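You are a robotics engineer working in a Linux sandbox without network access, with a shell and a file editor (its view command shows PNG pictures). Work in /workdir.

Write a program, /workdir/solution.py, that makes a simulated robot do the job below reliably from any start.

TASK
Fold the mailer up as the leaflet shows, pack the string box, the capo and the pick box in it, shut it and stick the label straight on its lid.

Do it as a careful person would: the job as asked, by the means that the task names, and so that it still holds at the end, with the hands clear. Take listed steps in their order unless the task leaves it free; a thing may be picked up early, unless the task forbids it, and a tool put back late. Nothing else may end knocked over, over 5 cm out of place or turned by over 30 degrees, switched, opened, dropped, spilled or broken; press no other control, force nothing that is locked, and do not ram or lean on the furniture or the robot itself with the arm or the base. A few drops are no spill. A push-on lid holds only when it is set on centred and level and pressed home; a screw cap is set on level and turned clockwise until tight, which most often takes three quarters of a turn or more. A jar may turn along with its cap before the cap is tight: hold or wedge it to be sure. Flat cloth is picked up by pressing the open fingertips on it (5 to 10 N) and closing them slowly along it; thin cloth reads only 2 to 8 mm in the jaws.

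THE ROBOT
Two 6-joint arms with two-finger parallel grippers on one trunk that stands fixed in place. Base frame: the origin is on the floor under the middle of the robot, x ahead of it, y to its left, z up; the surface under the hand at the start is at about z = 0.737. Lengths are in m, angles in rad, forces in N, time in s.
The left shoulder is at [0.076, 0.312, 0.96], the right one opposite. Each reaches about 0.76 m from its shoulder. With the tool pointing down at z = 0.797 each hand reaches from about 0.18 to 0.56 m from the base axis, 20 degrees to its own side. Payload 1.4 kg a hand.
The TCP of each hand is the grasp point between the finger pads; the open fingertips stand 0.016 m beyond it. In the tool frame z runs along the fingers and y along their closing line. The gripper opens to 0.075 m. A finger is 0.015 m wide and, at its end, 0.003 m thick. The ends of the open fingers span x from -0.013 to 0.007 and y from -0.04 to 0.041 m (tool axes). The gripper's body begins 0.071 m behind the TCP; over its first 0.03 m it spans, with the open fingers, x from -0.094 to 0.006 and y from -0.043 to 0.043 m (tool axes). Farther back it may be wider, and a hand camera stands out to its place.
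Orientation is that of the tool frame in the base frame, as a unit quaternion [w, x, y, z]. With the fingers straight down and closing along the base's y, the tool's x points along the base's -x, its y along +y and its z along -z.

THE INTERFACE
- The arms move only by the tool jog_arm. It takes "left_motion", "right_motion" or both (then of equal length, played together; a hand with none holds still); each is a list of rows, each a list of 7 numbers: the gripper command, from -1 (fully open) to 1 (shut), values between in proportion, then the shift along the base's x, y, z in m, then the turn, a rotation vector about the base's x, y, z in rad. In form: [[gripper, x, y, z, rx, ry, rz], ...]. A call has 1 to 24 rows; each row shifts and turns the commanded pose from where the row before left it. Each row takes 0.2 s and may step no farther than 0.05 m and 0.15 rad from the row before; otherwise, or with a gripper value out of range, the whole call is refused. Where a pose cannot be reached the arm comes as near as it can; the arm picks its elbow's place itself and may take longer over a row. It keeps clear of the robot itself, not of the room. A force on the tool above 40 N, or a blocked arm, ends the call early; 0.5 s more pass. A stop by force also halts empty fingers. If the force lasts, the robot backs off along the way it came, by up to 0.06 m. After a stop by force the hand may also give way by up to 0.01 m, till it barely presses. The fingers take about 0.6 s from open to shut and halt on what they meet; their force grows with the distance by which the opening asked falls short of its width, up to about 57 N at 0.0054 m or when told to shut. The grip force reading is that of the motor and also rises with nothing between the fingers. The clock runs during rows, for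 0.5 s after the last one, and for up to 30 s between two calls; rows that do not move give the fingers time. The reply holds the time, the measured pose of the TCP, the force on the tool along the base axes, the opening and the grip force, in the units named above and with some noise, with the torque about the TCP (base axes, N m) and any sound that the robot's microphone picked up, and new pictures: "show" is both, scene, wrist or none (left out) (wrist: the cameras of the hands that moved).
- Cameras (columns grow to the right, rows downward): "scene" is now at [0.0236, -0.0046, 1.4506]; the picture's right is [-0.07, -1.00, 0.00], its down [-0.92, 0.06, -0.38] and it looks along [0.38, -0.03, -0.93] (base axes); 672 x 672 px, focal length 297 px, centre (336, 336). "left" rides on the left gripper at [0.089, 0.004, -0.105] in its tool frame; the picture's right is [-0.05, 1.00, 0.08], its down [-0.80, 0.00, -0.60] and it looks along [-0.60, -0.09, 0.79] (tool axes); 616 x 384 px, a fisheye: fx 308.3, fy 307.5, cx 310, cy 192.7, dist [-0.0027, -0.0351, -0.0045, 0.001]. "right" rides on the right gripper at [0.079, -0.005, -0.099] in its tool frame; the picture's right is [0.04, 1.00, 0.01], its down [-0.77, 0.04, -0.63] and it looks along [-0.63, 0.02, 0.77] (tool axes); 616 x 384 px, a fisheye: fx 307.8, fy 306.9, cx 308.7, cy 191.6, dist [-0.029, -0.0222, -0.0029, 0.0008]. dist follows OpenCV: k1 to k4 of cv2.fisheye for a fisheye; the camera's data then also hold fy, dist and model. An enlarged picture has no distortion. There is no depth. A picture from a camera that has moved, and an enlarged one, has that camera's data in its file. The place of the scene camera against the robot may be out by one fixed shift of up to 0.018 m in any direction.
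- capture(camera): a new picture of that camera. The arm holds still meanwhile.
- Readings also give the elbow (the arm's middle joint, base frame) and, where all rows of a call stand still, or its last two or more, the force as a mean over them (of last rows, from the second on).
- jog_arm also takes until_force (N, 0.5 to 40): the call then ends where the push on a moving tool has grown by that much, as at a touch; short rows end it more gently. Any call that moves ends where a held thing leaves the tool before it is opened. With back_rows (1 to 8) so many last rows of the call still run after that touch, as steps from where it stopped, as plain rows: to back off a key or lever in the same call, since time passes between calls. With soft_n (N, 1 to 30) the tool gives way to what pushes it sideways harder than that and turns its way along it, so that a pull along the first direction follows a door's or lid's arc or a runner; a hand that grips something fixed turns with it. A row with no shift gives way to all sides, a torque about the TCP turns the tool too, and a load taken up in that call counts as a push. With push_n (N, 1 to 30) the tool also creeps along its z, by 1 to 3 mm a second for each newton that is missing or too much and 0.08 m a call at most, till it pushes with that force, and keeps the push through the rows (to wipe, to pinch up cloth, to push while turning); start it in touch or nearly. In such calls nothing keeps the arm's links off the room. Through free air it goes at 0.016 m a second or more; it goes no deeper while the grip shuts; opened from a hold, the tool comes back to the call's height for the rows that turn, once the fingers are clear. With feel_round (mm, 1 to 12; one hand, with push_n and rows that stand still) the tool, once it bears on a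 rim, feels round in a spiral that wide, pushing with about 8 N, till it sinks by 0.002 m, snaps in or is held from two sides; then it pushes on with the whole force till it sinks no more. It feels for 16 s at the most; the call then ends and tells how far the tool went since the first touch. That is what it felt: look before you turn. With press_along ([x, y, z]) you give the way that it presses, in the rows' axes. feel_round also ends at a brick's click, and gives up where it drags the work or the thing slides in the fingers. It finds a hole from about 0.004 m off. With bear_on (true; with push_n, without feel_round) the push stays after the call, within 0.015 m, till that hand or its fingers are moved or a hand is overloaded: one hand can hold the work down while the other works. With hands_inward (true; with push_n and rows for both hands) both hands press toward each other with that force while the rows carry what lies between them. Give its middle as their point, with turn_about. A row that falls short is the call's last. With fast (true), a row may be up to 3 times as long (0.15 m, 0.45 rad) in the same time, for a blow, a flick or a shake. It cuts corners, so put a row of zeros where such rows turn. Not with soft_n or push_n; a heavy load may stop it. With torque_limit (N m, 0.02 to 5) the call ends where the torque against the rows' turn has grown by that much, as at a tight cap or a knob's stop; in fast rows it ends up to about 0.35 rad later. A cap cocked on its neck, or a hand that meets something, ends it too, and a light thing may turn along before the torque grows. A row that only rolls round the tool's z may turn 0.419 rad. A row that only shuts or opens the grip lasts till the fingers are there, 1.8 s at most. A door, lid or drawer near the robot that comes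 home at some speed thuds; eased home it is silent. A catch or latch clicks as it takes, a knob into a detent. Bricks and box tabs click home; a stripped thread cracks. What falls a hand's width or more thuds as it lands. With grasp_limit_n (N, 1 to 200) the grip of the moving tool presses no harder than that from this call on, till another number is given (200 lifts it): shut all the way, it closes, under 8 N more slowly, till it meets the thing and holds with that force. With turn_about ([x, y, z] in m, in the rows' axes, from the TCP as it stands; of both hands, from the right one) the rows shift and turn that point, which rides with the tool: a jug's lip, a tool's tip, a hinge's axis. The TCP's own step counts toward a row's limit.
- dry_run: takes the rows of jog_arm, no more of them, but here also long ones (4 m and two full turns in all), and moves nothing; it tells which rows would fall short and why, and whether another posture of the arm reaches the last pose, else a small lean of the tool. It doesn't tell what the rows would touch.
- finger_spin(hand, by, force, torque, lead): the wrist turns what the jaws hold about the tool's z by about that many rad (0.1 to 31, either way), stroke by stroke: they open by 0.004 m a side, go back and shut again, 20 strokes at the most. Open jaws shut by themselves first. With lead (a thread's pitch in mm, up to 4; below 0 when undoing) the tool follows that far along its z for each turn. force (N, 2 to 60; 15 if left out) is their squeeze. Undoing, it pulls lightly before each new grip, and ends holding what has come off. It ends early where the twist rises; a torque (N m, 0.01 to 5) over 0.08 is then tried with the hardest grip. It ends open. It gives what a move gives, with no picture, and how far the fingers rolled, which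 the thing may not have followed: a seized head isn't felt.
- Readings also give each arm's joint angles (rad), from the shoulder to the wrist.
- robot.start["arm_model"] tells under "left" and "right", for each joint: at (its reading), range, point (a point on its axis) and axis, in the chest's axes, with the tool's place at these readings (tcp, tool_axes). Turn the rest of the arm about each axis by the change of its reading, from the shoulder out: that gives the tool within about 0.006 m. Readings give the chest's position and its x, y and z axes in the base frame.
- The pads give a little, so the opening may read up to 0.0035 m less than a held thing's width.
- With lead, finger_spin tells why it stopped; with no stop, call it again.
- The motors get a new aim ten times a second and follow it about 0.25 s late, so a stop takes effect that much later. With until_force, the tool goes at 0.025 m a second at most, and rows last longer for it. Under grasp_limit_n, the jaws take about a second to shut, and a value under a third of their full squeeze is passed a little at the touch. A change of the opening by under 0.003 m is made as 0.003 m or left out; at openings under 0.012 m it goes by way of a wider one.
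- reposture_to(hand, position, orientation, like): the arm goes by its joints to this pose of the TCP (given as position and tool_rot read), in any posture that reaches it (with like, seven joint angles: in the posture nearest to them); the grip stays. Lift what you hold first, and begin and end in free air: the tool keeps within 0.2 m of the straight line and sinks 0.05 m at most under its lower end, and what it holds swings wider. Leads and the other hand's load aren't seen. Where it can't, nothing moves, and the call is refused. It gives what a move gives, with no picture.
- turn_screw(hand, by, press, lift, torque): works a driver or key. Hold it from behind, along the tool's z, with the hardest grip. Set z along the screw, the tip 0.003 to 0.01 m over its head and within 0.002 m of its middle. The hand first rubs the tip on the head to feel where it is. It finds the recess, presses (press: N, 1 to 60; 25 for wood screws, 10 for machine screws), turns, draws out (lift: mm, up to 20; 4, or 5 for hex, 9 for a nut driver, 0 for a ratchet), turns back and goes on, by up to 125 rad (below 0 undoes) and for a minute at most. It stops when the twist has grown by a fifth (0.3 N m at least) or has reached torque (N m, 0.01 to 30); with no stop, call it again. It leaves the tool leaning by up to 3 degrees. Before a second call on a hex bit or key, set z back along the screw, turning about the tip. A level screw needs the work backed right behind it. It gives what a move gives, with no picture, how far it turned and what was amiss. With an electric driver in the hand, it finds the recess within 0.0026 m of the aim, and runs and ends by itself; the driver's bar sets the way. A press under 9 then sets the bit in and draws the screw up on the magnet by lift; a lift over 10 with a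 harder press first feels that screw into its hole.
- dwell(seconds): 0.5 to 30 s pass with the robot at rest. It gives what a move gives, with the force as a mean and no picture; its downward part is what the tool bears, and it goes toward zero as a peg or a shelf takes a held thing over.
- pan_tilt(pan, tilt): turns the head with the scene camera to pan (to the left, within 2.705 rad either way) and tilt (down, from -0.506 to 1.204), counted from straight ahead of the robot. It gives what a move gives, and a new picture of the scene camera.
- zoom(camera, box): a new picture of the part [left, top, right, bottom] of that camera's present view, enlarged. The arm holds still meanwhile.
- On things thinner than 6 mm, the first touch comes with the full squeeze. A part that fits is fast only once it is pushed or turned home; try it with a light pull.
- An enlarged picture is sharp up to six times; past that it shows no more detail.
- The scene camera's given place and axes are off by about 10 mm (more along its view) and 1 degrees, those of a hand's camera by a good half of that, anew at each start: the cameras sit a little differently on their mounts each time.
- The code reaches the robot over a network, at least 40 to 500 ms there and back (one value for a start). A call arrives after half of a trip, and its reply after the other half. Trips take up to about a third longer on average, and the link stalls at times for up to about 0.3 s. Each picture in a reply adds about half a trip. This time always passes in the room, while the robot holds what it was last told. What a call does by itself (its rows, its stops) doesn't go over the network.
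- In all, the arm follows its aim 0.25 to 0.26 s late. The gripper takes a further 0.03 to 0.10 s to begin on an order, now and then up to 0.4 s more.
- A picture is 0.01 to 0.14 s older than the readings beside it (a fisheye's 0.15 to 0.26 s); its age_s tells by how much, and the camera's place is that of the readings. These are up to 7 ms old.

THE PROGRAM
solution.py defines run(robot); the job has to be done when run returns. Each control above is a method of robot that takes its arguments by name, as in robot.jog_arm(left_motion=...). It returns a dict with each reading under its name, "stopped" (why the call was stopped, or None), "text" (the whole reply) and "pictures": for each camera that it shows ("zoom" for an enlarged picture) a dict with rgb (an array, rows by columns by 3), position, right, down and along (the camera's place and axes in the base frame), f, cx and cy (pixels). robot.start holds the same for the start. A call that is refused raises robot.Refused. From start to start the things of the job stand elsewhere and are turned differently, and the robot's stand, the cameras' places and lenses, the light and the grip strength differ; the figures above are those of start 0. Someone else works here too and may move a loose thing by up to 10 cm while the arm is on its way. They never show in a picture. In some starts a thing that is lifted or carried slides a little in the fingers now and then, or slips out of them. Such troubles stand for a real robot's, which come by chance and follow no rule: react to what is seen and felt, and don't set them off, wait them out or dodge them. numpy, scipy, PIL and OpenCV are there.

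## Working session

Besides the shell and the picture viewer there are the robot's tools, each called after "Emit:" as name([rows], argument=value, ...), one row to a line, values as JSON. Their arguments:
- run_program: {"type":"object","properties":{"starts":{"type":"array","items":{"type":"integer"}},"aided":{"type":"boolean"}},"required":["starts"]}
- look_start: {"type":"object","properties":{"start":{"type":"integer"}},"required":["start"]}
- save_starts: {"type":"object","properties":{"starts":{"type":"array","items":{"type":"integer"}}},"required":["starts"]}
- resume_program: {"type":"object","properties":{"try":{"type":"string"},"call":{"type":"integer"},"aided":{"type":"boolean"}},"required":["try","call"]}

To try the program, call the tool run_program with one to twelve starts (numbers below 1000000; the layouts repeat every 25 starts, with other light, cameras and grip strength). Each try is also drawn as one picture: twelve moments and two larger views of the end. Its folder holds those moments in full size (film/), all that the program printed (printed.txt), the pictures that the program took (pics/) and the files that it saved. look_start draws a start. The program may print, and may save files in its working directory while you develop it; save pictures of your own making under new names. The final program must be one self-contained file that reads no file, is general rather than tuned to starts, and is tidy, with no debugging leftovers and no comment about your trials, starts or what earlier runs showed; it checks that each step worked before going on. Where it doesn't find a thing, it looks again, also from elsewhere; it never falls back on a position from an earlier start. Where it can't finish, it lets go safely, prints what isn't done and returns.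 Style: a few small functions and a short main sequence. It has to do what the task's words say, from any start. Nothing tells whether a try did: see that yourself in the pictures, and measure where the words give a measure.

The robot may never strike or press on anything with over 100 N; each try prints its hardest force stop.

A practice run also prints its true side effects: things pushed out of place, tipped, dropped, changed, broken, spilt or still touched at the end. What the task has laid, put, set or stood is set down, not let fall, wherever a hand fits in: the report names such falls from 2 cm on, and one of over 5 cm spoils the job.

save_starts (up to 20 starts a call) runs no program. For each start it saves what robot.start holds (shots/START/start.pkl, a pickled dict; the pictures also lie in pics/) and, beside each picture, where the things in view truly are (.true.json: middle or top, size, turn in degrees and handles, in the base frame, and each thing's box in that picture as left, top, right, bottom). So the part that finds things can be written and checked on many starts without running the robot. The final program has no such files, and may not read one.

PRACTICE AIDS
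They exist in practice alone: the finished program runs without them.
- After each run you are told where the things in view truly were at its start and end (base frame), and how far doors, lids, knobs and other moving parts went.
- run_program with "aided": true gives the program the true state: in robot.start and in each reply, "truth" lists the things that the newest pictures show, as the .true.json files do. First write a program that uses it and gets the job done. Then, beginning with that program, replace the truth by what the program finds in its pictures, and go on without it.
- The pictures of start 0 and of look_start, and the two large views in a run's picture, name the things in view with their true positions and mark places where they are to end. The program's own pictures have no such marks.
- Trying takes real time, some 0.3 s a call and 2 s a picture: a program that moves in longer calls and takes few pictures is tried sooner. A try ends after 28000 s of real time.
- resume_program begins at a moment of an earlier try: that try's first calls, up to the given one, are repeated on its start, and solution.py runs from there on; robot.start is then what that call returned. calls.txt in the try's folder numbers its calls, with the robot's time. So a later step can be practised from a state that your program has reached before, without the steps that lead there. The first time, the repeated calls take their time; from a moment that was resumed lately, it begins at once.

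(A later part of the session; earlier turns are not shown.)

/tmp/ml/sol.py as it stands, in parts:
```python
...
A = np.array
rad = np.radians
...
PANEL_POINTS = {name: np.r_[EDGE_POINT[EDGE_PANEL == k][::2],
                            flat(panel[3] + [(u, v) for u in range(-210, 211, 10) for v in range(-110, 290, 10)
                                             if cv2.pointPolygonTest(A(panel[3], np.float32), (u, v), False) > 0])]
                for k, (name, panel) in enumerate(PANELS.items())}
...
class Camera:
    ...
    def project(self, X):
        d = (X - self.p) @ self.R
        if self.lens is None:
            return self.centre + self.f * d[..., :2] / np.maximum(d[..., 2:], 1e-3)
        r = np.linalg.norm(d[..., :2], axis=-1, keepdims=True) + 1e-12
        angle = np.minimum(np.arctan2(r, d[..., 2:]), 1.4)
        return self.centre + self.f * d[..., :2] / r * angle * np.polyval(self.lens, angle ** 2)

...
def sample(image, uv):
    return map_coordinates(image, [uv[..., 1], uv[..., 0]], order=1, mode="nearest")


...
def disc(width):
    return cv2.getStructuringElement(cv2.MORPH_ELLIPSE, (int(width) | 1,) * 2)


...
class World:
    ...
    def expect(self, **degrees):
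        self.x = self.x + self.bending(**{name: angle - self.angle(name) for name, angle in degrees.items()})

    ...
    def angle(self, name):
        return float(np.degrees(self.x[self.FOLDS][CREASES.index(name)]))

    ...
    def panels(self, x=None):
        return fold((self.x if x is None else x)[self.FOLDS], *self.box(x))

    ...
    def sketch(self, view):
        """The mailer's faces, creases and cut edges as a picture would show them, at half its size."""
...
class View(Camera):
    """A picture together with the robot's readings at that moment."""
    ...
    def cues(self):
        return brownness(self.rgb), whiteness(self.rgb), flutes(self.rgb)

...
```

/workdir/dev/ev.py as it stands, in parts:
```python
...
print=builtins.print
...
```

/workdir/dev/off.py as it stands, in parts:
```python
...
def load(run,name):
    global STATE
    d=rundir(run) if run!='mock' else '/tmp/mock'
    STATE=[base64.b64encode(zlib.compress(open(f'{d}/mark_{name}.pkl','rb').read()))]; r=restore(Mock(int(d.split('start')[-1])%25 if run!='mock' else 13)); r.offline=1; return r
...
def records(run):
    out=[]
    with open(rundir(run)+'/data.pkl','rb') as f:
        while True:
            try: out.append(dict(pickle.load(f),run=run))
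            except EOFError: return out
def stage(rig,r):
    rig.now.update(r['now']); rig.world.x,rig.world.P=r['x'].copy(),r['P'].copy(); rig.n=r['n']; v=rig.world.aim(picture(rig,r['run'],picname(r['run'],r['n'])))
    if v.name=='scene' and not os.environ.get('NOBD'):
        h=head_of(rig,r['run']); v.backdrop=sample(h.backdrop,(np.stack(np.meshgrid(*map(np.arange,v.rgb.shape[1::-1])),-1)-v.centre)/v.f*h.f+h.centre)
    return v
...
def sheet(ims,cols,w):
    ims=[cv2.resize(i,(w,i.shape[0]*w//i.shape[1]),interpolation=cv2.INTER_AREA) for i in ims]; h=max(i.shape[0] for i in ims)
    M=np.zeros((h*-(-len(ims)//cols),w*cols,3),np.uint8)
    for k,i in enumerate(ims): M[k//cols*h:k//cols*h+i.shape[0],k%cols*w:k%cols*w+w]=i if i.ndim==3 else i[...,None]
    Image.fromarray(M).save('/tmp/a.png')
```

View /tmp/a.png

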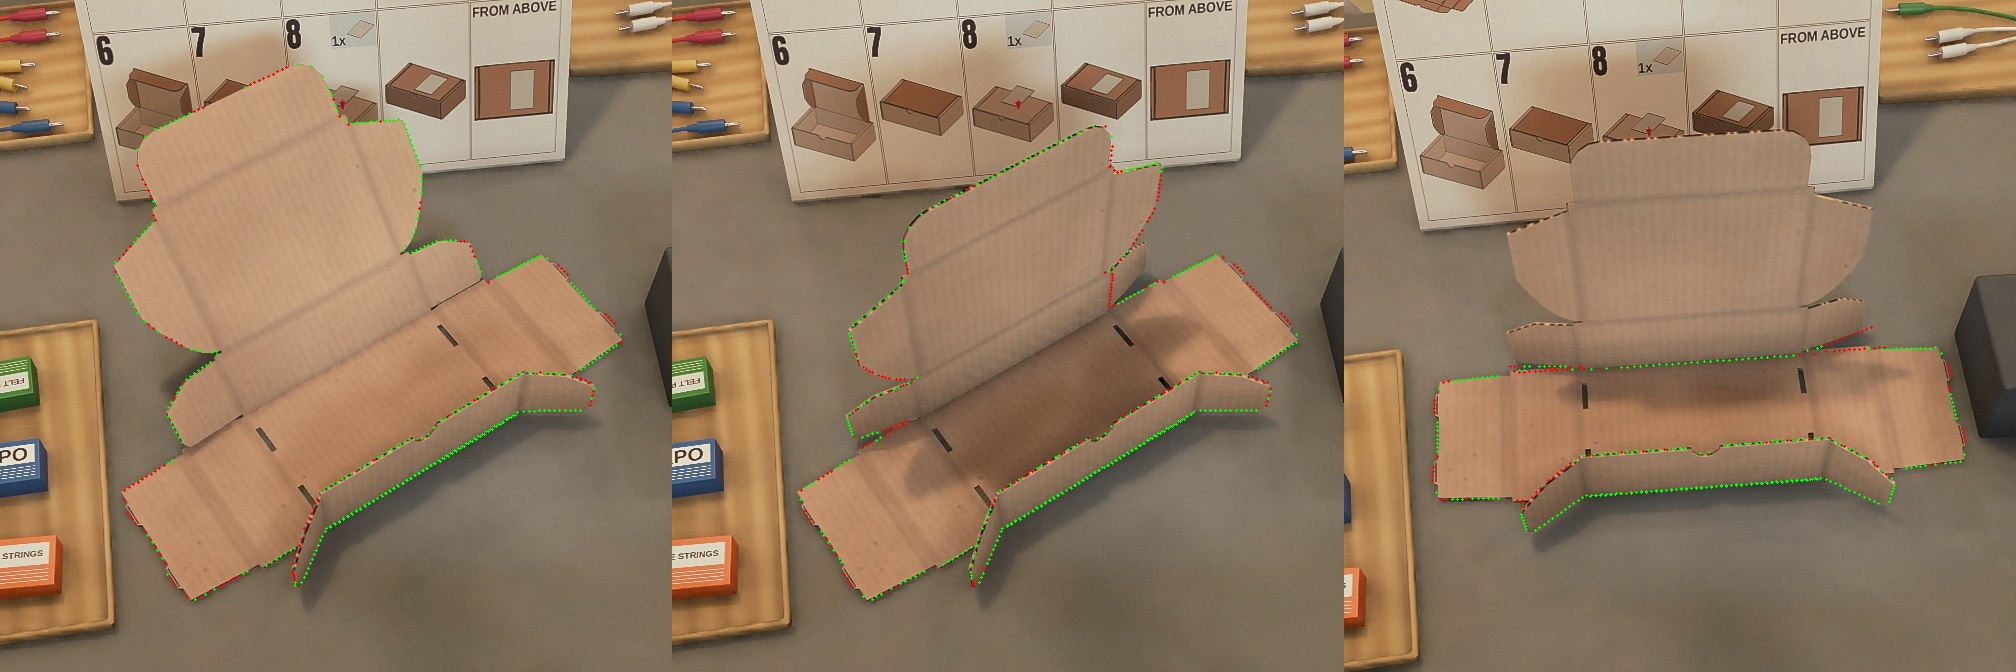

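```bash
cd /workdir; sed -n '/^class World/,$p' src/d_world.py
```

```text
class World:
    """A running estimate, with its covariance, of the arms' and cameras' errors and of the mailer's state."""

    OFFSET = {"left": slice(0, 6), "right": slice(6, 12)}           # joint offsets
    PLAY = {"left": slice(12, 18), "right": slice(18, 24)}          # the joints' play in the newest picture
    MOUNT = {"left": slice(24, 30), "right": slice(30, 36), "scene": slice(36, 42)}
    BOX = slice(42, 48)                                             # x, y, z, two tilts, yaw
    PLACE = [42, 43, 47]                                            # x, y, yaw
    STAND = {"left": slice(48, 54), "right": slice(54, 60)}         # shift and turn of a whole arm
    FOLDS = slice(60, 60 + len(CREASES))
    SLIDES = np.eye(FOLDS.stop)[PLACE] * [[0.001], [0.001], [0.005]]        # the mailer's least moves on the table
    HOME = {"left": A([0.4, 0.28, 0.8]), "right": A([0.4, -0.28, 0.8])}     # where the readings are truest

    def __init__(self, arms):
        self.arms, self.locked = arms, {}       # the angles of the creases that are known to stay as they are
        joints, mount, stand = rad([0.5, 0.5, 0.5, 2, 2, 2.2]), [0.004, 0.004, 0.008] + [0.007] * 3, [0.0025] * 3 + [0.005, 0.005, 0]
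        spread = np.r_[joints, joints, np.zeros(12), mount, mount, 0.012, 0.012, 0.018, [0.015] * 3, np.zeros(6), stand, stand, np.zeros(len(CREASES))]
        self.x, ties = np.zeros(len(spread)), np.eye(len(spread))
        for hand, arm in arms.items():
            q = arm.inverse(self.HOME[hand], DOWN)
            p, _, points, axes = arm.forward(q)
            lever = np.cross(axes, points - p).T
            ties[self.STAND[hand], self.OFFSET[hand]][:3] = lever
            self.x[self.STAND[hand]] = [*(lever @ arm.sag(q)), -0.0035 * SIDE[hand], -0.011, 0]
        self.P = ties * (spread ** 2 + 1e-12) @ ties.T

    def reset(self, index, value, spread):
        self.x[index] = value
        self.P[index, :] = self.P[:, index] = 0
        k = np.arange(len(self.x))[index]
        self.P[k, k] = np.square(spread) + 1e-12

    def loosen(self, shift=0.004, turn=2.0):
        """Allow for the mailer having slid on the table."""
        self.P[self.PLACE, self.PLACE] += A([shift, shift, rad(turn)]) ** 2

    def expect(self, **degrees):
        self.x = self.x + self.bending(**{name: angle - self.angle(name) for name, angle in degrees.items()})

    def fix(self, **degrees):
        self.expect(**degrees)
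        self.locked.update(degrees)

    def angle(self, name):
        return float(np.degrees(self.x[self.FOLDS][CREASES.index(name)]))

    def box(self, x=None):
        b = (self.x if x is None else x)[self.BOX]
        return rot([0, 0, b[5]]) @ rot([b[3], b[4], 0]), b[:3].copy()

    def place(self):
        return self.x[self.PLACE]

    def panels(self, x=None):
        return fold((self.x if x is None else x)[self.FOLDS], *self.box(x))

    def card(self, without=(), stages=6, **degrees):
        """Points all over the mailer with these crease angles, and at some stages on the way there."""
        now = self.x[self.FOLDS]
        later = [rad(degrees[name]) if name in degrees else angle for name, angle in zip(CREASES, now)]
        return np.concatenate([PANEL_POINTS[name] @ R.T + t for angles in np.linspace(later, now, stages if degrees else 1)
                               for name, (R, t) in fold(angles, *self.box()).items() if name not in without])

    def true_pose(self, hand, q, p, R, x=None, bend=None):
        """Where something that rides on a hand truly is, given where the readings put it."""
        x = self.x if x is None else x
        arm = self.arms[hand]
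        p0, R0 = arm.forward(q)[:2]
        p1, R1 = arm.forward(q + x[self.OFFSET[hand]] + x[self.PLAY[hand]] + (arm.sag(q) if bend is None else bend))[:2]
        home, shift, turn = self.HOME[hand], x[self.STAND[hand]][:3], rot(x[self.STAND[hand]][3:])
        return home + shift + turn @ (p1 + R1 @ R0.T @ (p - p0) - home), turn @ R1 @ R0.T @ R

    def joints_for(self, hand, p, R, force):
        """The joint commands that bring the fingertips to true poses and make them press, but for the arm's weight."""
        home, shift, turn = self.HOME[hand], self.x[self.STAND[hand]][:3], rot(self.x[self.STAND[hand]][3:])
        q = self.arms[hand].inverse(home + (p - home - shift) @ turn, turn.T @ R)
        return q + self.arms[hand].give(q, force) - self.x[self.OFFSET[hand]]

    def aim(self, view, x=None):
        """Put a picture's camera where it truly was."""
        x = self.x if x is None else x
        p, R = view.told
        if view.name in HANDS:
            p, R = self.true_pose(view.name, view.q[view.name], p, R, x, view.bend)
        mount = x[self.MOUNT[view.name]]
        view.p, view.R = p + R @ mount[:3], R @ rot(mount[3:])
        return view

    def update(self, measure, active, weigh):
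        """One step of an iterated Kalman filter; self.prior holds the belief before the measurement."""
        x0, P0 = self.prior
        miss = measure(self.x)
        J = np.zeros((len(miss), len(x0)))
        for k in active:
            J[:, k] = (measure(self.x + 1e-5 * (np.arange(len(x0)) == k)) - miss) / 1e-5
        step = np.zeros(len(x0))
        for _ in range(5):
            Jw = J.T * weigh(miss + J @ step)
            P = np.linalg.solve(np.eye(len(x0)) + P0 @ Jw @ J, P0)
            step = x0 - self.x - P @ Jw @ (miss + J @ (x0 - self.x))
        self.x, self.P = self.x + step, (P + P.T) / 2
        return miss + J @ step

    def free(self, *slices):
        """The numbers in these parts of the state that are not known exactly."""
        k = np.concatenate([np.arange(len(self.x))[s] for s in slices])
        return k[np.diag(self.prior[1])[k] > 1e-10]

    def edges(self, x=None):
        """Points, directions and outward normals of the edge samples, and their panels' normals."""
        moves = list(self.panels(x).values())
        R, t = A([m[0] for m in moves])[EDGE_PANEL], A([m[1] for m in moves])[EDGE_PANEL]
        way = np.einsum("nij,nj->ni", R, EDGE_WAY)
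        return np.einsum("nij,nj->ni", R, EDGE_POINT) + t, way, np.cross(way, R[:, :, 2]), R[:, :, 2]

    def card_along(self, origin, X):
        """For the rays from origin through X: how far along (X is at 1) they first meet a panel."""
        best = np.full(len(X), np.inf)
        for name, (R, t) in self.panels().items():
            o, d = (origin - t) @ R, (X - origin) @ R
            s = (CARD / 2000 - o[2]) / np.where(np.abs(d[:, 2]) < 1e-9, 1e-9, d[:, 2])
            hit, poly = (o[:2] + s[:, None] * d[:, :2]) * 1000, A(PANELS[name][3], float)
            a, b = poly[None], np.roll(poly, -1, 0)[None]
            u, v = hit[:, :1], hit[:, 1:]
            crossed = ((a[..., 1] > v) != (b[..., 1] > v)) & (
                u < a[..., 0] + (v - a[..., 1]) * (b[..., 0] - a[..., 0]) / (b[..., 1] - a[..., 1] + 1e-9))
            best = np.where((crossed.sum(1) % 2 == 1) & (s > 0) & (s < best), s, best)
        return best

    def hand_mask(self, view):
        """The pixels of a picture that the hands and wrists may cover."""
        mask = np.zeros(view.rgb.shape[:2], np.uint8)
        for hand in HANDS:
            points = self.arms[hand].forward(view.q[hand] + self.x[self.OFFSET[hand]])[2] + self.x[self.STAND[hand]][:3]
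            p, R = self.true_pose(hand, view.q[hand], *view.tools[hand])
            blocks = [p + b @ R.T for b in hand_blocks(view.gap[hand])[:3 if hand == view.name else None]]
            if hand != view.name:
                cube = A([(x, y, z) for x in (-1, 1) for y in (-1, 1) for z in (-1, 1)]) * 0.036
                blocks += [np.r_[points[j] + cube, points[j + 1] + cube] for j in (2, 3, 4)]
            for b in blocks:
                if (((b - view.p) @ view.R[:, 2]) > 0.005).all():
                    uv = np.clip(view.project(b), -5000, 5000)
                    cv2.fillConvexPoly(mask, cv2.convexHull(uv.astype(np.int32)), 1)
        return cv2.dilate(mask, np.ones((7, 7), np.uint8))

    def outline_in(self, view):
        """The mailer's edge samples that a picture shows: those against the room and the cut faces that look at the camera."""
        X, way, out, normal = self.edges()
        uv = self.aim(view).project(X)
        along = unit(view.project(X + way * 1e-3) - uv + 1e-9)
        n = np.c_[along[:, 1], -along[:, 0]]
        n *= np.sign(((view.project(X + out * 1e-3) - uv) * n).sum(1) + 1e-9)[:, None]
        sight, reach = unit(view.p - X), np.linalg.norm(view.p - X, axis=1)
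        facing, end_on = (normal * sight).sum(1), (out * sight).sum(1)
        cut = ~EDGE_CREASE & (end_on > 0.55) & (X[:, 2] > self.box()[1][2] + 0.007)
        lift = np.where(end_on > 0, -1 * EDGE_CREASE, 1) * np.sign(facing) * CARD / 2000
        if view.hands is None:
            view.hands = self.hand_mask(view)
        k = np.flatnonzero(view.sees(uv) & (sample(view.hands, uv) == 0) & (cut | (sample(view.backdrop, uv) < 0.2)))
        beyond = view.p + view.ray(uv[k] + n[k] * 0.003 * view.f[0] / reach[k, None])
        k = k[cut[k] | (np.abs(facing[k]) > 0.12) & (self.card_along(view.p, beyond) == np.inf)]
        k = k[(1 - self.card_along(view.p, X[k] - out[k] * 1e-3 * ~cut[k, None])) * reach[k] < 0.004]
        return Outline(k, view.project(X[k] + normal[k] * lift[k, None]), n[k], lift[k, None], cut[k])

    def see(self, view, reaches=WIDE[1:], turn=0.0, least=0.55):
        """Fit the mailer's outline to a picture; tells whether the least share of it was found."""
        own = [self.MOUNT[view.name]]
        if view.name in HANDS:
            self.reset(self.PLAY[view.name], 0, rad([0.15, 0.08, 0.08, 0.2, 0.15, 0.3]))
            own += [self.OFFSET[view.name], self.STAND[view.name], self.PLAY[view.name]]
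        self.prior = self.x.copy(), self.P.copy()
        active = self.free(*own, self.BOX, self.FOLDS)
        self.x[own[0]][3:] += turn
        for reach in reaches:
            k, uv, n, lift, cut = self.outline_in(view)
            s = np.arange(-reach, reach + 0.1, 0.25)
            strength = view.edge_strength(uv + n * s[:, None, None], n, cut)
            best = strength.argmax(0)
            found = (strength.max(0) > 0.1) & (best > 0) & (best < len(s) - 1)
            target = uv + n * (s[best] - 0.2 * ~cut)[:, None]

            def measure(x):
                X, _, _, normal = self.edges(x)
                return ((self.aim(view, x).project(X[k] + normal[k] * lift) - target) * n).sum(1)[found]
            miss = self.update(measure, active, lambda r: 0.5 / (1 + (r / (reach / 3)) ** 2) ** 2)
        found[found] = np.abs(miss) < 1.3
        view.marks, view.share = (uv, found), found.sum() / max(len(k), 40)
        if view.share < least:
            self.x, self.P = self.prior
        self.aim(view)
        return view.share >= least

    def search_turn(self, view):
        """The turn of a camera that best lays the mailer's outline on the picture."""
        (uv, n), brown, options = self.outline_in(view)[1:3], cv2.GaussianBlur(view.cues[0], (0, 0), 2), []
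        shifts = np.stack(np.meshgrid(*[np.arange(-42, 43, 3)] * 2), -1).reshape(-1, 1, 2)
        for roll in rad(np.arange(-6, 7, 2)):
            rolled = view.project(view.p + view.ray(uv) @ rot(view.R[:, 2] * roll))
            score = np.clip(sample(brown, rolled + shifts - 4 * n) - sample(brown, rolled + shifts + 4 * n), 0, 0.35).sum(1)
            du, dv = shifts[score.argmax(), 0] / view.f
            options.append((score.max(), dv, -du, -roll))
        return A(max(options)[1:])

    def sketch(self, view):
        """The mailer's faces, creases and cut edges as a picture would show them, at half its size."""
        canvas, shapes = np.zeros(view.clues.shape, np.uint8), [SIDES[name] @ R.T + t for name, (R, t) in self.panels().items()]
        eye = self.aim(view).p
        for name, shape in sorted(zip(PANELS, shapes), key=lambda s: (3 * s[1][..., 2] - np.linalg.norm(s[1] - eye, axis=-1)).mean()):
            lines, bent, slots = np.int32(view.project(shape) * 8 - 3.5), SIDE_BENT[name], 4 * len(SLOTS) * (name == "floor")
            cv2.fillPoly(canvas, [lines[slots:, 0].copy()], (255, 0, 0), cv2.LINE_AA, 4)
            cv2.polylines(canvas, list(lines[bent]), False, (160, 255, 0), 1, cv2.LINE_AA, 4)
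            cv2.polylines(canvas, list(lines[~bent]), False, (160, 0, 255), 1, cv2.LINE_AA, 4)
        return canvas

    def scores(self, view, changes):
        """How well the mailer fits a picture after each of these changes to the state."""
        if view.hands is None:
            view.hands = self.hand_mask(self.aim(view))
        clues, start, scores = view.clues * (view.hands[::2, ::2, None] == 0), self.x, []
        for change in changes:
            self.x = start + change
            scores.append(np.vdot(self.sketch(view).astype(np.float32), clues) / 255)
        self.x = start
        return A(scores)

    def search(self, view, changes, price=0.0):
        """Make the best of these changes; each has its price."""
        self.x = self.x + changes[(self.scores(view, changes) - price).argmax()]

    def likely_slides(self, view, far):
        """A few unlike moves on the table, of up to so many mm, after which the mailer fits a picture well."""
        slides = A(list(product(*[range(-far, far + 1, 20)] * 2, range(-150, 151, 30))))
        scores = self.scores(view, slides @ self.SLIDES)
        for _ in range(6):
            best = slides[scores.argmax()]
            scores[np.abs(slides - best).max(1) < 35] = -np.inf
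            yield best @ self.SLIDES

    def nudge(self, view, ways, scales):
        """Search along each of these ways through the state in turn, in ever finer steps."""
        for scale, way in product(scales, ways):
            steps = np.arange(-4, 5) * scale
            self.search(view, np.outer(steps, way), 0.5 * np.abs(steps))

    def bending(self, **degrees):
        """The change of the state that bends these creases by so much."""
        return np.r_[np.zeros(self.FOLDS.start), rad([degrees.get(name, 0) for name in CREASES])]

    def search_folds(self, view, choices):
        """Of the angles to choose from for each crease, take those that best fit a picture."""
        bends = A(list(product(*choices.values()))) - [self.angle(name) for name in choices]
        self.search(view, [self.bending(**dict(zip(choices, bend))) for bend in bends], 0.2 * np.abs(bends).sum(1))

    def raised(self):
        return [name for name, (R, t) in self.panels().items() if (PANEL_POINTS[name] @ R[2] + t[2]).max() > self.box()[1][2] + 0.007]

    def bend_to(self, view, searches, slides, scales):
        """Fit the raised panels to a picture near their angles, after choosing from the angles that the searches hold."""
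        for choices in searches:
            self.search_folds(view, choices)
        loose = [name for name in self.raised() if name not in self.locked]
        bends = [self.bending(**{name: 1}) for name in loose] + [
            self.bending(**{a: 1, b: -1.4}) for a, b in (("back", "lid"), ("outerL", "topL"), ("outerR", "topR")) if a in loose]
        self.nudge(view, [*bends, *slides], scales)

    def find(self, view, *searches, slides=()):
        """Find the mailer near its place, or near where one of these slides takes it."""
        self.expect(**self.locked)
        start, found = self.x, []
        for slide, folds_first in product([0, *slides], (False, True)):
            self.x = start + slide
            if folds_first:
                self.bend_to(view, searches, [], (5,))
            self.nudge(view, self.SLIDES, (8, 6, 4, 3, 2, 1.5, 1))
            self.bend_to(view, searches, self.SLIDES / 2, (5, 2, 1))
            found, self.x = found + [self.x - start], start
        self.search(view, found)
        self.reset(self.FOLDS, self.x[self.FOLDS], rad(1.5) * np.isin(CREASES, self.raised()))
        self.loosen()
        return self.see(view, WIDE[3:]) or self.see(view, WIDE, least=0.65)

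    def see_fingertips(self, views):
        """Tie a hand's camera to its open fingertips, from those pictures that show them against the card."""
        view = views[-1]
        p, R = view.tools[view.name]
        tips = A([p + R @ [0.0065, s * (view.gap[view.name] / 2 + 0.002), 0] for s in (-1, 1)])

        def predict(x):
            mount = x[self.MOUNT[view.name]]
            view.p, view.R = view.told[0] + view.told[1] @ mount[:3], view.told[1] @ rot(mount[3:])
            return view.project(tips)
        found = []
        for uv in predict(self.x):
            window = uv + A([(du, dv) for du in (-22, 0, 22) for dv in (-22, 0, 22)])
            clear = [v for v in views if (self.card_along(self.aim(v).p, v.p + v.ray(window)) < np.inf).all()]
            found.append(np.median([find_fingertip(v.rgb, uv) for v in clear], axis=0) if clear else [np.nan] * 2)
        found = A(found)
        use = ~np.isnan(found)
        self.prior = self.x.copy(), self.P.copy()
        self.update(lambda x: (predict(x) - found)[use], self.free(self.MOUNT[view.name]), lambda r: 2 / (1 + (r / 8) ** 2))
        return use.all()


def find_fingertip(rgb, uv):
    """The top of the dark finger near uv, seen against card."""
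    u, v = np.round(uv).astype(int) - 22
    crop = rgb[v:v + 52, u:u + 44].astype(np.float32)
    red = cv2.resize(cv2.GaussianBlur(crop[..., 0] * 1.5 - crop[..., 2], (0, 0), 0.6), None, fx=4, fy=4, interpolation=cv2.INTER_CUBIC)
    dark = red < (np.percentile(red[-40:], 10) + np.median(red[:40])) / 2
    _, labels, stats, _ = cv2.connectedComponentsWithStats(dark.astype(np.uint8))
    rows, cols = np.nonzero(labels == 1 + stats[1:, cv2.CC_STAT_AREA].argmax())
    return A([u + (cols[rows < rows.min() + 5].mean() + 0.5) / 4 - 0.5, v + rows.min() / 4 - 0.5])


class View(Camera):
    """A picture together with the robot's readings at that moment."""

    def __init__(self, picture, name, readings, arms):
        super().__init__(picture)
        self.name, self.told, self.hands = name, (self.p, self.R), None
        self.backdrop = np.zeros(self.rgb.shape[:2], np.float32)        # by how much the room is browner than the table
        self.q = {h: A(readings[h + "_joint angles"])[JOINTS] for h in HANDS}
        self.gap = {h: readings[h + "_finger_gap"] for h in HANDS}
        self.tools = {h: read_pose(readings, h) for h in HANDS}
        self.bend = arms[name].sag(self.q[name]) if name in HANDS else None

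    @cached_property
    def cues(self):
        return brownness(self.rgb), whiteness(self.rgb), flutes(self.rgb)

    @cached_property
    def clues(self):
        """How much each pixel, at half the picture's size, speaks for or against a face of card, a crease and a cut edge."""
        brown, light = self.cues[0] - self.backdrop, np.log(cv2.GaussianBlur(self.rgb.astype(np.float32), (0, 0), 0.8) + 20)
        glare = np.exp(2 * np.clip(light[..., 0] - np.percentile(light[..., 0], 35) - 0.2, 0, 0.4))      # it bleaches the card
        card = (brown - np.percentile(brown, 40)) * glare + self.backdrop / 2 - 0.14
        card = np.clip(card * 6, -0.5, 0.5) * np.interp(self.backdrop, (0.2, 0.28), (1, 0))
        fine = cv2.GaussianBlur(np.abs(light - cv2.GaussianBlur(light, (0, 0), 2)).sum(2), (0, 0), 1.8) + 1e-3
        fine = np.log(fine / np.median(fine))
        clues = np.stack([card, np.clip(fine - 0.5, -0.5, 0.7), np.clip(fine - 1.4, -1, 1.6)], -1).astype(np.float32)
        return cv2.resize(clues, None, fx=0.5, fy=0.5, interpolation=cv2.INTER_AREA)

    def edge_strength(self, uv, n, cut):
        """How much the picture looks like the card's edge at these pixels: dark flutes for a cut face, else a step from brown or into shadow."""
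        browner, lighter = (sample(cue, uv - n) - sample(cue, uv + n) for cue in self.cues[:2])
        return np.where(cut, 2 * sample(self.cues[2], uv), np.maximum(browner, 0.3 * lighter))


def read_pose(readings, hand):
    R = Rotation.from_quat(np.roll(readings[hand + "_tool_rot"], -1)).as_matrix()
    return A(readings[hand + "_position"]) + R @ TIP, R
```

```bash
cd /workdir; cat > /tmp/q2.py <<'E'
exec(open('/workdir/dev/off.py').read())
rig=load('119_start8',363); w=rig.world
for r in records('119_start8'):
    if r['n']>300:
        w.x=r['x']; i=w.index['back'] if hasattr(w,'index') else None
        builtins.print(r['n'],r['name'],r['stage'],'back',round(w.angle('back'),1),r['searches'] and [list(s) for s in r['searches']])
E
python3 /tmp/q2.py; cat var; cat dev/ev.py | cut -c1-200
```

```text
303 zoom raising the back wall back 44.3 []
311 left raising the back wall back 44.7 None
349 zoom raising the back wall back 88.0 [['back'], ['bearL']]
350 zoom squaring the mailer up back 90.9 []
362 zoom squaring the mailer up back 90.9 []
363 zoom squaring the mailer up back 124.6 []
378 zoom folding the left front ear in back 124.7 []
392 zoom folding the left front ear in back 124.3 []
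#!/bin/sh
export OMP_NUM_THREADS=1 OPENBLAS_NUM_THREADS=1
for v in "$@"; do python3 dev/var.py "$v" 0 & python3 dev/var.py "$v" 1; wait; python3 dev/varshow.py "$v"; done
exec(open('/workdir/dev/off.py').read())
print=builtins.print
def drawn(rig,v,text=''):
    c=cv2.resize(rig.world.sketch(v),None,fx=2,fy=2); im=v.rgb.astype(float); a=c[...,1:].max(2)[...,None]/255*.55
    im=(im*(1-a)+a*np.where(c[...,1:2]>c[...,2:],[0,120,255],[0,255,0])).astype(np.uint8)
    uv,g=v.marks
    for q in uv[~g]: cv2.circle(im,(int(q[0]+.5),int(q[1]+.5)),1,(255,0,0),-1)
    im=np.ascontiguousarray(im[70:590] if v.name=='scene' else im); cv2.putText(im,text,(5,im.shape[0]-10),0,.8,(255,255,0),2); return im
if __name__=='__main__':
  ims=[]
  for arg in sys.argv[1:]:
    run,*ns=arg.split(','); rig=load('102_start3',0) if not glob.glob(rundir(run)+'/mark_*') else load(run,min(int(f.split('_')[-1][:-4]) for f in glob.glob(rundir(run)+'/mark_*'))); w=rig.world; est=
    for r in records(run):
        if r['searches'] is None or ns and str(r['n']) not in ns: continue
        v=stage(rig,r); w.locked=r.get('locked') or {k:w.angle(k)+(k in FORE) for k in CREASES if r['stage'] and any(abs(w.angle(k)-a)<1e-3 for a in(88,90,84,96)) and not any(k in c for c in r['search
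        r['searches']=[{k:range(-30,121,3) if 'ear' in k and max(a)>100 else a for k,a in c.items()} for c in r['searches']]; t=time.time(); ok=w.find(v,*r['searches']); TRUTH['mailer']=r['box']
        names=[k for c in r['searches'] for k in c]
        print(run[4:],r['n'],'%.2f'%v.share,box_error(rig),'%.1fs'%(time.time()-t),' '.join(f"{'*'*(k in names)}{k}={a:.0f}~{w.angle(k):.0f}" for k,a in r['angles'].items() if abs(a-w.angle(k))>6 and 
        if ns: ims.append(drawn(rig,v,str(r['n'])))
  if ims: sheet(ims,3 if len(ims)>4 else 2,560 if len(ims)>4 else 672)
```

```bash
cd /workdir; head -3 runs/118_start3/calls.txt; cat > /tmp/mkcalls.py <<'E'
import pickle,glob,os
for d in glob.glob('/workdir/runs/119_*'):
    if os.path.exists(d+'/calls.txt'): continue
    out=[]
    with open(d+'/log.pkl','rb') as f:
        while True:
            try: out.append(pickle.load(f))
            except Exception as e: break
    open(d+'/calls.txt','w').write(''.join(f"{r['n']} t {r['now']['t']} {r['control']}\n" for r in out))
    print(d,len(out),sum(r['control'] in('zoom','capture','pan_tilt') for r in out),len([f for f in glob.glob(d+'/pics/*.png') if '/000_' not in f]))
E
python3 /tmp/mkcalls.py; cat > /tmp/q3.py <<'E'
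exec(open('/workdir/dev/off.py').read())
rig=load('119_start8',363); w=rig.world
ims=[]
for r in records('119_start8'):
    if r['n'] in(362,):
        v=stage(rig,r); c=v.clues
        ims+=[v.rgb,np.uint8(np.clip(v.backdrop*600,0,255)),np.uint8(np.clip(c[...,0]+.5,0,1)*255)]
        for a in (70,80,85,90,95,100,110,125):
            w.expect(back=a); s=w.sketch(v).astype(np.float32); builtins.print(a,(s*c).sum((0,1))/255)
sheet(ims,3,600)
E
python3 /tmp/q3.py
```

```text
1 3.5 s jog_arm
2 4.9 s pan_tilt
3 7.9 s jog_arm
/workdir/runs/119_start11 438 82 82
/workdir/runs/119_start17 564 92 92
/workdir/runs/119_start18 411 76 76
/workdir/runs/119_start6 518 96 96
/workdir/runs/119_start10 348 70 70
/workdir/runs/119_start23 470 87 87
/workdir/runs/119_start14 392 74 74
/workdir/runs/119_start8 395 73 73
/workdir/runs/119_start21 427 74 74
/workdir/runs/119_start4 405 76 76
/workdir/runs/119_start15 314 64 64
/workdir/runs/119_start19 419 78 78
70 [2864.2  -45.3 -585.4]
80 [2830.6   43.2 -383.5]
85 [2678.2  118.1 -317.1]
90 [2984.   -10.7 -761. ]
95 [3323.   -26.8 -691.3]
100 [3730.    -1.9 -726.6]
110 [4413.7   19.  -704.8]
125 [5149.4  154.7 -350.9]
```

View /tmp/a.png

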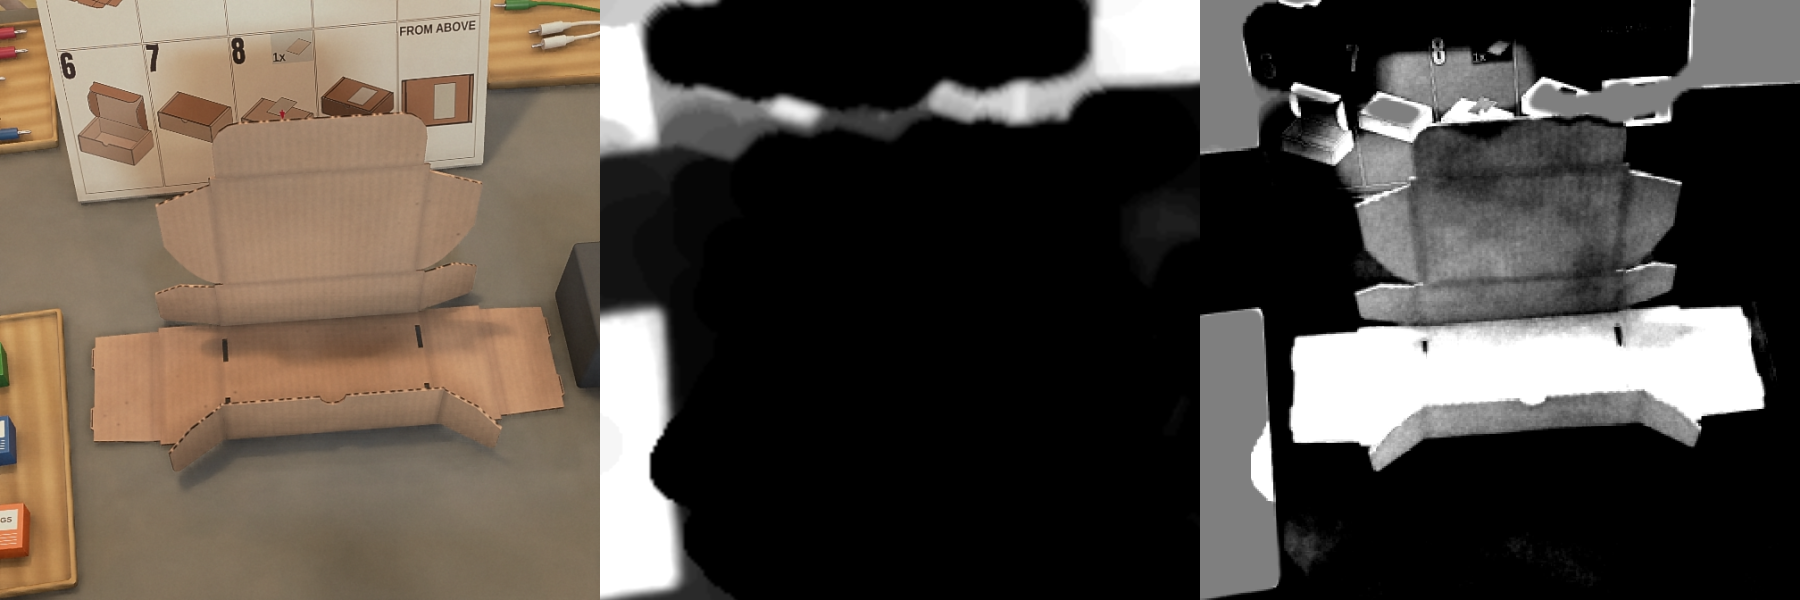

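```bash
cd /workdir; cat dev/var.py | cut -c1-260; sed -n '1,/^class World/p' src/d_world.py | grep -A7 -E "^def (brownness|whiteness|flutes)"; ls -d runs/11[3-9]* | wc -l; for d in runs/11[0-9]*; do [ -f $d/data.pkl ] && echo -n "$(basename $d) "; done
```

```text
"""var.py VARIANT part: run find on all recorded looks"""
exec(open('/workdir/dev/off.py').read())
print=builtins.print
exec(open('/workdir/dev/variants.py').read())
name,part=sys.argv[1],int(sys.argv[2]); eval(name)
RUNS=os.environ.get('RUNS','').split() or [f'118_start{s}' for s in (0,1,2,3,5,7,12,13,16,20,22)]
out=[]; i=0
for run in RUNS:
    rig=load(run,0); w=rig.world
    for r in records(run):
        if r['searches'] is None: continue
        i+=1
        if i%2!=part: continue
        v=stage(rig,r); w.locked=dict(r['locked'])
        if 'lid' not in r['stage'] and 'label' not in r['stage']: w.locked.update(tuck=0,wingL=0,wingR=0)
        ok=w.find(v,*r['searches']); m=r['box']; e=w.place()-[*m['centre'][:2],rad(m['yaw'])]; e=A([e[0]*1000,e[1]*1000,(np.degrees(e[2])+180)%360-180])
        out.append((run,r['n'],v.share,e,{k:(a,w.angle(k)) for k,a in r['angles'].items() if k not in w.locked},[k for c in r['searches'] for k in c]))
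pickle.dump(out,open(f'/tmp/var_{name}_{part}.pkl','wb'))
29
111_start12 112_start7 113_start5 115_start12 118_start0 118_start1 118_start12 118_start13 118_start16 118_start2 118_start20 118_start22 118_start3 118_start5 118_start7 119_start10 119_start11 119_start14 119_start15 119_start17 119_start18 119_start19 119_start21 119_start23 119_start4 119_start6 119_start8 
```

```bash
cd /workdir; grep -h -A6 -E "^def (brownness|whiteness|flutes)" src/*.py; cat > /tmp/q4.py <<'E'
exec(open('/workdir/dev/off.py').read())
print=builtins.print
runs=[f'118_start{s}' for s in (0,1,2,3,5,7,12,13,16,20,22)]+[f'119_start{s}' for s in (4,6,8,10,11,14,15,17,18,19,21,23)]
for run in runs:
    rig=load(run,0); w=rig.world
    rs=[r for r in records(run) if r['searches'] is not None]
    pick=[]
    for r in rs:
        w.x=r['x']
        if 80<w.angle('back')<100 and w.angle('lid')<20 and not r['searches'] and w.angle('outerL')<10: pick.append(r)
    if not pick: print(run,'none'); continue
    r=pick[-1] if run!='119_start8' else pick[1]; v=stage(rig,r); m=r['box']; w.x[w.PLACE]=[*m['centre'][:2],rad(m['yaw'])]
    b=v.cues[0]-v.backdrop; base=np.percentile(b,40); P=w.panels()
    def val(n,cue=b):
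        R,t=P[n]; return np.median(sample(cue,v.project(PANEL_POINTS[n]@R.T+t)))
    sk=cv2.resize(w.sketch(v)[...,0],v.rgb.shape[1::-1])>0; ring=(cv2.dilate(np.uint8(sk),disc(101))>0)&~(cv2.dilate(np.uint8(sk),disc(15))>0)&(v.backdrop<.05)
    L=np.log(v.rgb+8.)
    def col(n): return A([val(n,np.float32(L[...,k])) for k in range(3)])
    tb=np.median(L[ring],0); f=lambda c:'(%.2f %.2f %.2f)'%(c[0]-c[1],c[1]-c[2],c[0])
    print(run,'table %.2f'%base,' '.join('%s %.2f'%(n,val(n)-base) for n in('innerL','innerR','floor','front','back','lid','tuck')),'ring',np.percentile(b[ring]-base,[50,80,90,95]).round(2).tolist(),f(tb),f(col('lid')-tb),f(col('innerR')-tb))
E
python3 /tmp/q4.py
```

```text
def brownness(rgb):
    smooth = cv2.GaussianBlur(rgb.astype(np.float32), (0, 0), 0.7) + 8
    return np.log(smooth[..., 0] / smooth[..., 2])


def whiteness(rgb):
    return np.log(cv2.GaussianBlur(rgb.astype(np.float32), (0, 0), 0.5).min(2) + 8)


def flutes(rgb):
    """The small dark spots that the card's flutes show on its cut faces."""
    light = np.log(cv2.GaussianBlur(rgb.astype(np.float32).mean(2), (0, 0), 0.7) + 8)
    return cv2.GaussianBlur(cv2.morphologyEx(light, cv2.MORPH_BLACKHAT, disc(7)), (0, 0), 1.5)


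def disc(width):
118_start0 table 0.22 innerL 0.32 innerR 0.35 floor 0.31 front 0.26 back 0.22 lid 0.19 tuck 0.18 ring [-0.01, 0.05, 0.07, 0.09] (0.01 0.20 4.93) (0.09 0.11 0.48) (0.17 0.18 0.36)
118_start1 table 0.18 innerL 0.42 innerR 0.24 floor 0.34 front 0.29 back 0.26 lid 0.24 tuck 0.24 ring [-0.01, 0.04, 0.16, 0.21] (0.08 0.13 4.69) (0.11 0.11 0.20) (0.19 0.23 0.36)
118_start2 none
118_start3 table 0.05 innerL 0.51 innerR 0.50 floor 0.46 front 0.40 back 0.33 lid 0.33 tuck 0.32 ring [0.03, 0.06, 0.31, 0.33] (0.02 0.11 4.78) (0.09 0.14 -0.02) (0.13 0.28 0.01)
118_start5 table 0.11 innerL 0.43 innerR 0.45 floor 0.34 front 0.30 back 0.24 lid 0.24 tuck 0.23 ring [0.04, 0.09, 0.25, 0.68] (0.03 0.13 4.99) (0.13 0.07 0.33) (0.24 0.16 0.34)
118_start7 table 0.24 innerL 0.30 innerR 0.28 floor 0.30 front 0.25 back 0.23 lid 0.23 tuck 0.22 ring [-0.01, 0.03, 0.05, 0.07] (0.11 0.12 4.84) (0.13 0.11 0.12) (0.16 0.10 0.16)
118_start12 table 0.24 innerL 0.36 innerR 0.36 floor 0.38 front 0.33 back 0.28 lid 0.28 tuck 0.27 ring [-0.01, 0.08, 0.11, 0.13] (0.07 0.14 4.83) (0.16 0.15 0.51) (0.19 0.21 0.42)
118_start13 table 0.17 innerL 0.43 innerR 0.43 floor 0.38 front 0.34 back 0.30 lid 0.29 tuck 0.27 ring [-0.01, 0.01, 0.05, 0.08] (0.03 0.12 5.04) (0.15 0.15 0.32) (0.23 0.22 0.33)
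118_start16 table 0.15 innerL 0.40 innerR 0.39 floor 0.42 front 0.42 back 0.37 lid 0.36 tuck 0.35 ring [-0.0, 0.01, 0.02, 0.04] (0.07 0.09 4.94) (0.23 0.12 0.36) (0.26 0.12 0.30)
118_start20 table 0.17 innerL 0.38 innerR 0.35 floor 0.37 front 0.34 back 0.31 lid 0.30 tuck 0.29 ring [-0.0, 0.02, 0.03, 0.05] (0.05 0.13 4.91) (0.21 0.09 0.28) (0.21 0.14 0.53)
118_start22 none
119_start4 table 0.20 innerL 0.47 innerR 0.49 floor 0.41 front 0.33 back 0.29 lid 0.27 tuck 0.17 ring [-0.02, -0.0, 0.01, 0.02] (0.11 0.08 4.91) (0.07 0.20 0.08) (0.14 0.36 0.21)
119_start6 table 0.14 innerL 0.42 innerR 0.41 floor 0.46 front 0.45 back 0.41 lid 0.39 tuck 0.38 ring [-0.01, 0.05, 0.06, 0.07] (0.05 0.08 4.96) (0.20 0.20 0.34) (0.19 0.21 0.42)
119_start8 table 0.27 innerL 0.27 innerR 0.26 floor 0.17 front 0.14 back 0.11 lid 0.11 tuck 0.10 ring [-0.01, 0.03, 0.12, 0.14] (0.10 0.16 4.89) (0.09 0.03 0.25) (0.18 0.10 0.28)
119_start10 table 0.10 innerL 0.49 innerR 0.47 floor 0.51 front 0.49 back 0.43 lid 0.43 tuck 0.42 ring [0.01, 0.07, 0.1, 0.13] (0.01 0.10 4.91) (0.14 0.27 0.15) (0.16 0.30 0.25)
119_start11 table 0.14 innerL 0.45 innerR 0.48 floor 0.57 front 0.52 back 0.29 lid 0.29 tuck 0.29 ring [0.04, 0.09, 0.1, 0.1] (0.11 0.07 4.62) (0.06 0.18 0.42) (0.13 0.30 0.34)
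119_start14 table 0.15 innerL 0.35 innerR 0.36 floor 0.34 front 0.27 back 0.26 lid 0.24 tuck 0.20 ring [-0.01, 0.01, 0.02, 0.03] (0.11 0.03 4.94) (0.13 0.12 0.13) (0.20 0.16 0.29)
119_start15 table 0.13 innerL 0.52 innerR 0.53 floor 0.48 front 0.46 back 0.39 lid 0.39 tuck 0.38 ring [-0.0, 0.04, 0.05, 0.06] (-0.01 0.14 4.79) (0.16 0.23 0.26) (0.20 0.32 0.22)
119_start17 table 0.14 innerL 0.37 innerR 0.37 floor 0.31 front 0.26 back 0.22 lid 0.21 tuck 0.20 ring [-0.03, 0.05, 0.1, 0.16] (0.03 0.10 4.99) (0.08 0.14 0.42) (0.17 0.23 0.28)
119_start18 table 0.15 innerL 0.50 innerR 0.51 floor 0.51 front 0.45 back 0.39 lid 0.40 tuck 0.40 ring [-0.01, 0.0, 0.01, 0.02] (0.07 0.07 5.00) (0.17 0.23 0.02) (0.22 0.27 0.19)
119_start19 table 0.04 innerL 0.48 innerR 0.45 floor 0.48 front 0.43 back 0.38 lid 0.39 tuck 0.38 ring [-0.0, 0.08, 0.1, 0.11] (-0.05 0.10 4.74) (0.18 0.21 0.47) (0.22 0.24 0.55)
119_start21 table 0.04 innerL 0.29 innerR 0.30 floor 0.30 front 0.26 back 0.21 lid 0.21 tuck 0.21 ring [0.01, 0.08, 0.09, 0.1] (0.01 0.06 4.78) (0.08 0.11 0.08) (0.11 0.16 0.17)
119_start23 table 0.16 innerL 0.38 innerR 0.39 floor 0.37 front 0.34 back 0.29 lid 0.29 tuck 0.27 ring [0.0, 0.05, 0.07, 0.09] (0.07 0.09 4.75) (0.21 0.07 0.34) (0.24 0.13 0.30)
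```

```bash
cd /workdir; cat dev/varshow.py | cut -c1-250; cp dev/variants.py dev/variants_old.py; cat > dev/variants.py <<'E'
def V(): pass
def C(k=.3,slope=2.5,pc=95,top=1):
    def clues(self):
        brown, light = self.cues[0] - self.backdrop, np.log(cv2.GaussianBlur(self.rgb.astype(np.float32), (0, 0), 0.8) + 20)
        glare = np.exp(2 * np.clip(light[..., 0] - np.percentile(light[..., 0], 35) - 0.2, 0, 0.4))
        table,most=np.percentile(brown,(40,pc)); c0=min(most-table,top)
        card = ((brown - table) * glare + self.backdrop / 2)/c0 - k
        card = np.clip(card * slope, -0.5, 0.5) * np.interp(self.backdrop, (0.2, 0.28), (1, 0))
        fine = cv2.GaussianBlur(np.abs(light - cv2.GaussianBlur(light, (0, 0), 2)).sum(2), (0, 0), 1.8) + 1e-3
        fine = np.log(fine / np.median(fine))
        clues = np.stack([card, np.clip(fine - 0.5, -0.5, 0.7), np.clip(fine - 1.4, -1, 1.6)], -1).astype(np.float32)
        return cv2.resize(clues, None, fx=0.5, fy=0.5, interpolation=cv2.INTER_AREA)
    View.clues=cached_property(clues); View.clues.__set_name__(View,'clues')
E
sed -i "s/^RUNS=.*/RUNS=os.environ.get('RUNS','').split() or [f'118_start{s}' for s in (0,1,2,3,5,7,12,13,16,20,22)]+[f'119_start{s}' for s in (4,6,8,10,11,14,15,17,18,19,21,23)]/" dev/var.py
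time ./var "V()"
```

```text
import sys,pickle,numpy as np
for name in sys.argv[1:]:
    o=sorted(sum((pickle.load(open(f'/tmp/var_{name}_{p}.pkl','rb')) for p in(0,1)),[]),key=lambda r:r[:2]); bad=[]
    for run,n,sh,e,a,s in o:
        t=[f"{'*'*(k in s)}{k}={x:.0f}~{y:.0f}" for k,(x,y) in a.items() if abs(x-y)>(12 if k[:3] in('top','inn','win','bea','fea') else 6)]
        if sh<.55 or np.abs(e[:2]).max()>4 or abs(e[2])>1.6 or t: bad.append(f"{run[:3]}/{run[9:]}:{n} {sh:.2f} {e.round().astype(int) if np.abs(e).max()>3 else ''}{' '.join(t[:3])}")
    print(name,len(o),'bad',len(bad),'mean share %.3f'%np.mean([r[2] for r in o]),'p5 %.2f'%np.percentile([r[2] for r in o],5),'mean err %.2f'%np.mean([min(abs(x-y),15) for r in o for x,y in r[4].values()])); print(' | '.join(bad))
V() 538 bad 16 mean share 0.815 p5 0.70 mean err 0.74
118/1:213 0.74 *fearL=9~22 | 118/1:235 0.77 *fearL=9~24 | 118/1:519 0.78 bearR=88~113 *topR=70~20 fearR=88~114 | 118/16:370 0.71 *topL=70~36 fearL=90~103 | 118/16:390 0.75 *topL=70~42 | 118/16:410 0.79 *topL=70~42 | 118/16:429 0.77 *topL=70~45 | 118/16:449 0.77 *topL=70~46 | 118/16:469 0.76 *topL=71~48 | 118/20:503 0.80 innerR=39~96 *topR=76~21 | 118/20:748 0.87 wingR=89~76 | 118/22:164 0.49 [-5 -1  2]lid=-0~-17 | 118/3:325 0.22 [-12  99  -1]fearR=-37~-4 | 118/3:718 0.71 *tuck=85~92 | 118/7:394 0.43 [10 -4  2]*bearR=-13~22 lid=0~-11 | 118/7:591 0.82 innerR=39~96 *topR=76~18
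real	5m55.606s
user	11m40.894s
sys	0m2.581s
```

```bash
cd /workdir; sed -i "s/{k:(a,w.angle(k)) for k,a in r\['angles'\].items() if k not in w.locked}/{k:(a,w.angle(k)) for k,a in {'back':min(w.angle('back'),93),**r['angles']}.items() if k not in w.locked}/" dev/var.py; time ./var "C(.28)"
```

```text
C(.28) 538 bad 16 mean share 0.814 p5 0.70 mean err 0.62
118/1:213 0.74 *fearL=9~22 | 118/1:235 0.77 *fearL=9~24 | 118/1:519 0.78 bearR=88~113 *topR=70~20 fearR=88~114 | 118/16:370 0.71 *topL=70~36 fearL=90~103 | 118/16:390 0.75 *topL=70~44 | 118/16:410 0.77 *topL=70~43 | 118/16:429 0.77 *topL=70~47 | 118/16:449 0.76 *topL=70~47 | 118/16:469 0.76 *topL=71~48 | 118/20:503 0.82 innerR=39~96 *topR=76~20 | 118/20:748 0.84 wingR=89~75 | 118/22:164 0.52  | 118/3:325 0.22 [-13  99  -1]back=93~117 fearR=-37~-4 | 118/3:718 0.71 *tuck=85~92 | 118/7:394 0.38 [ 8 -4  2]*bearR=-13~15 lid=0~-13 | 118/7:591 0.84 innerR=39~96 *topR=76~18
real	5m39.358s
user	11m9.032s
sys	0m2.664s
```

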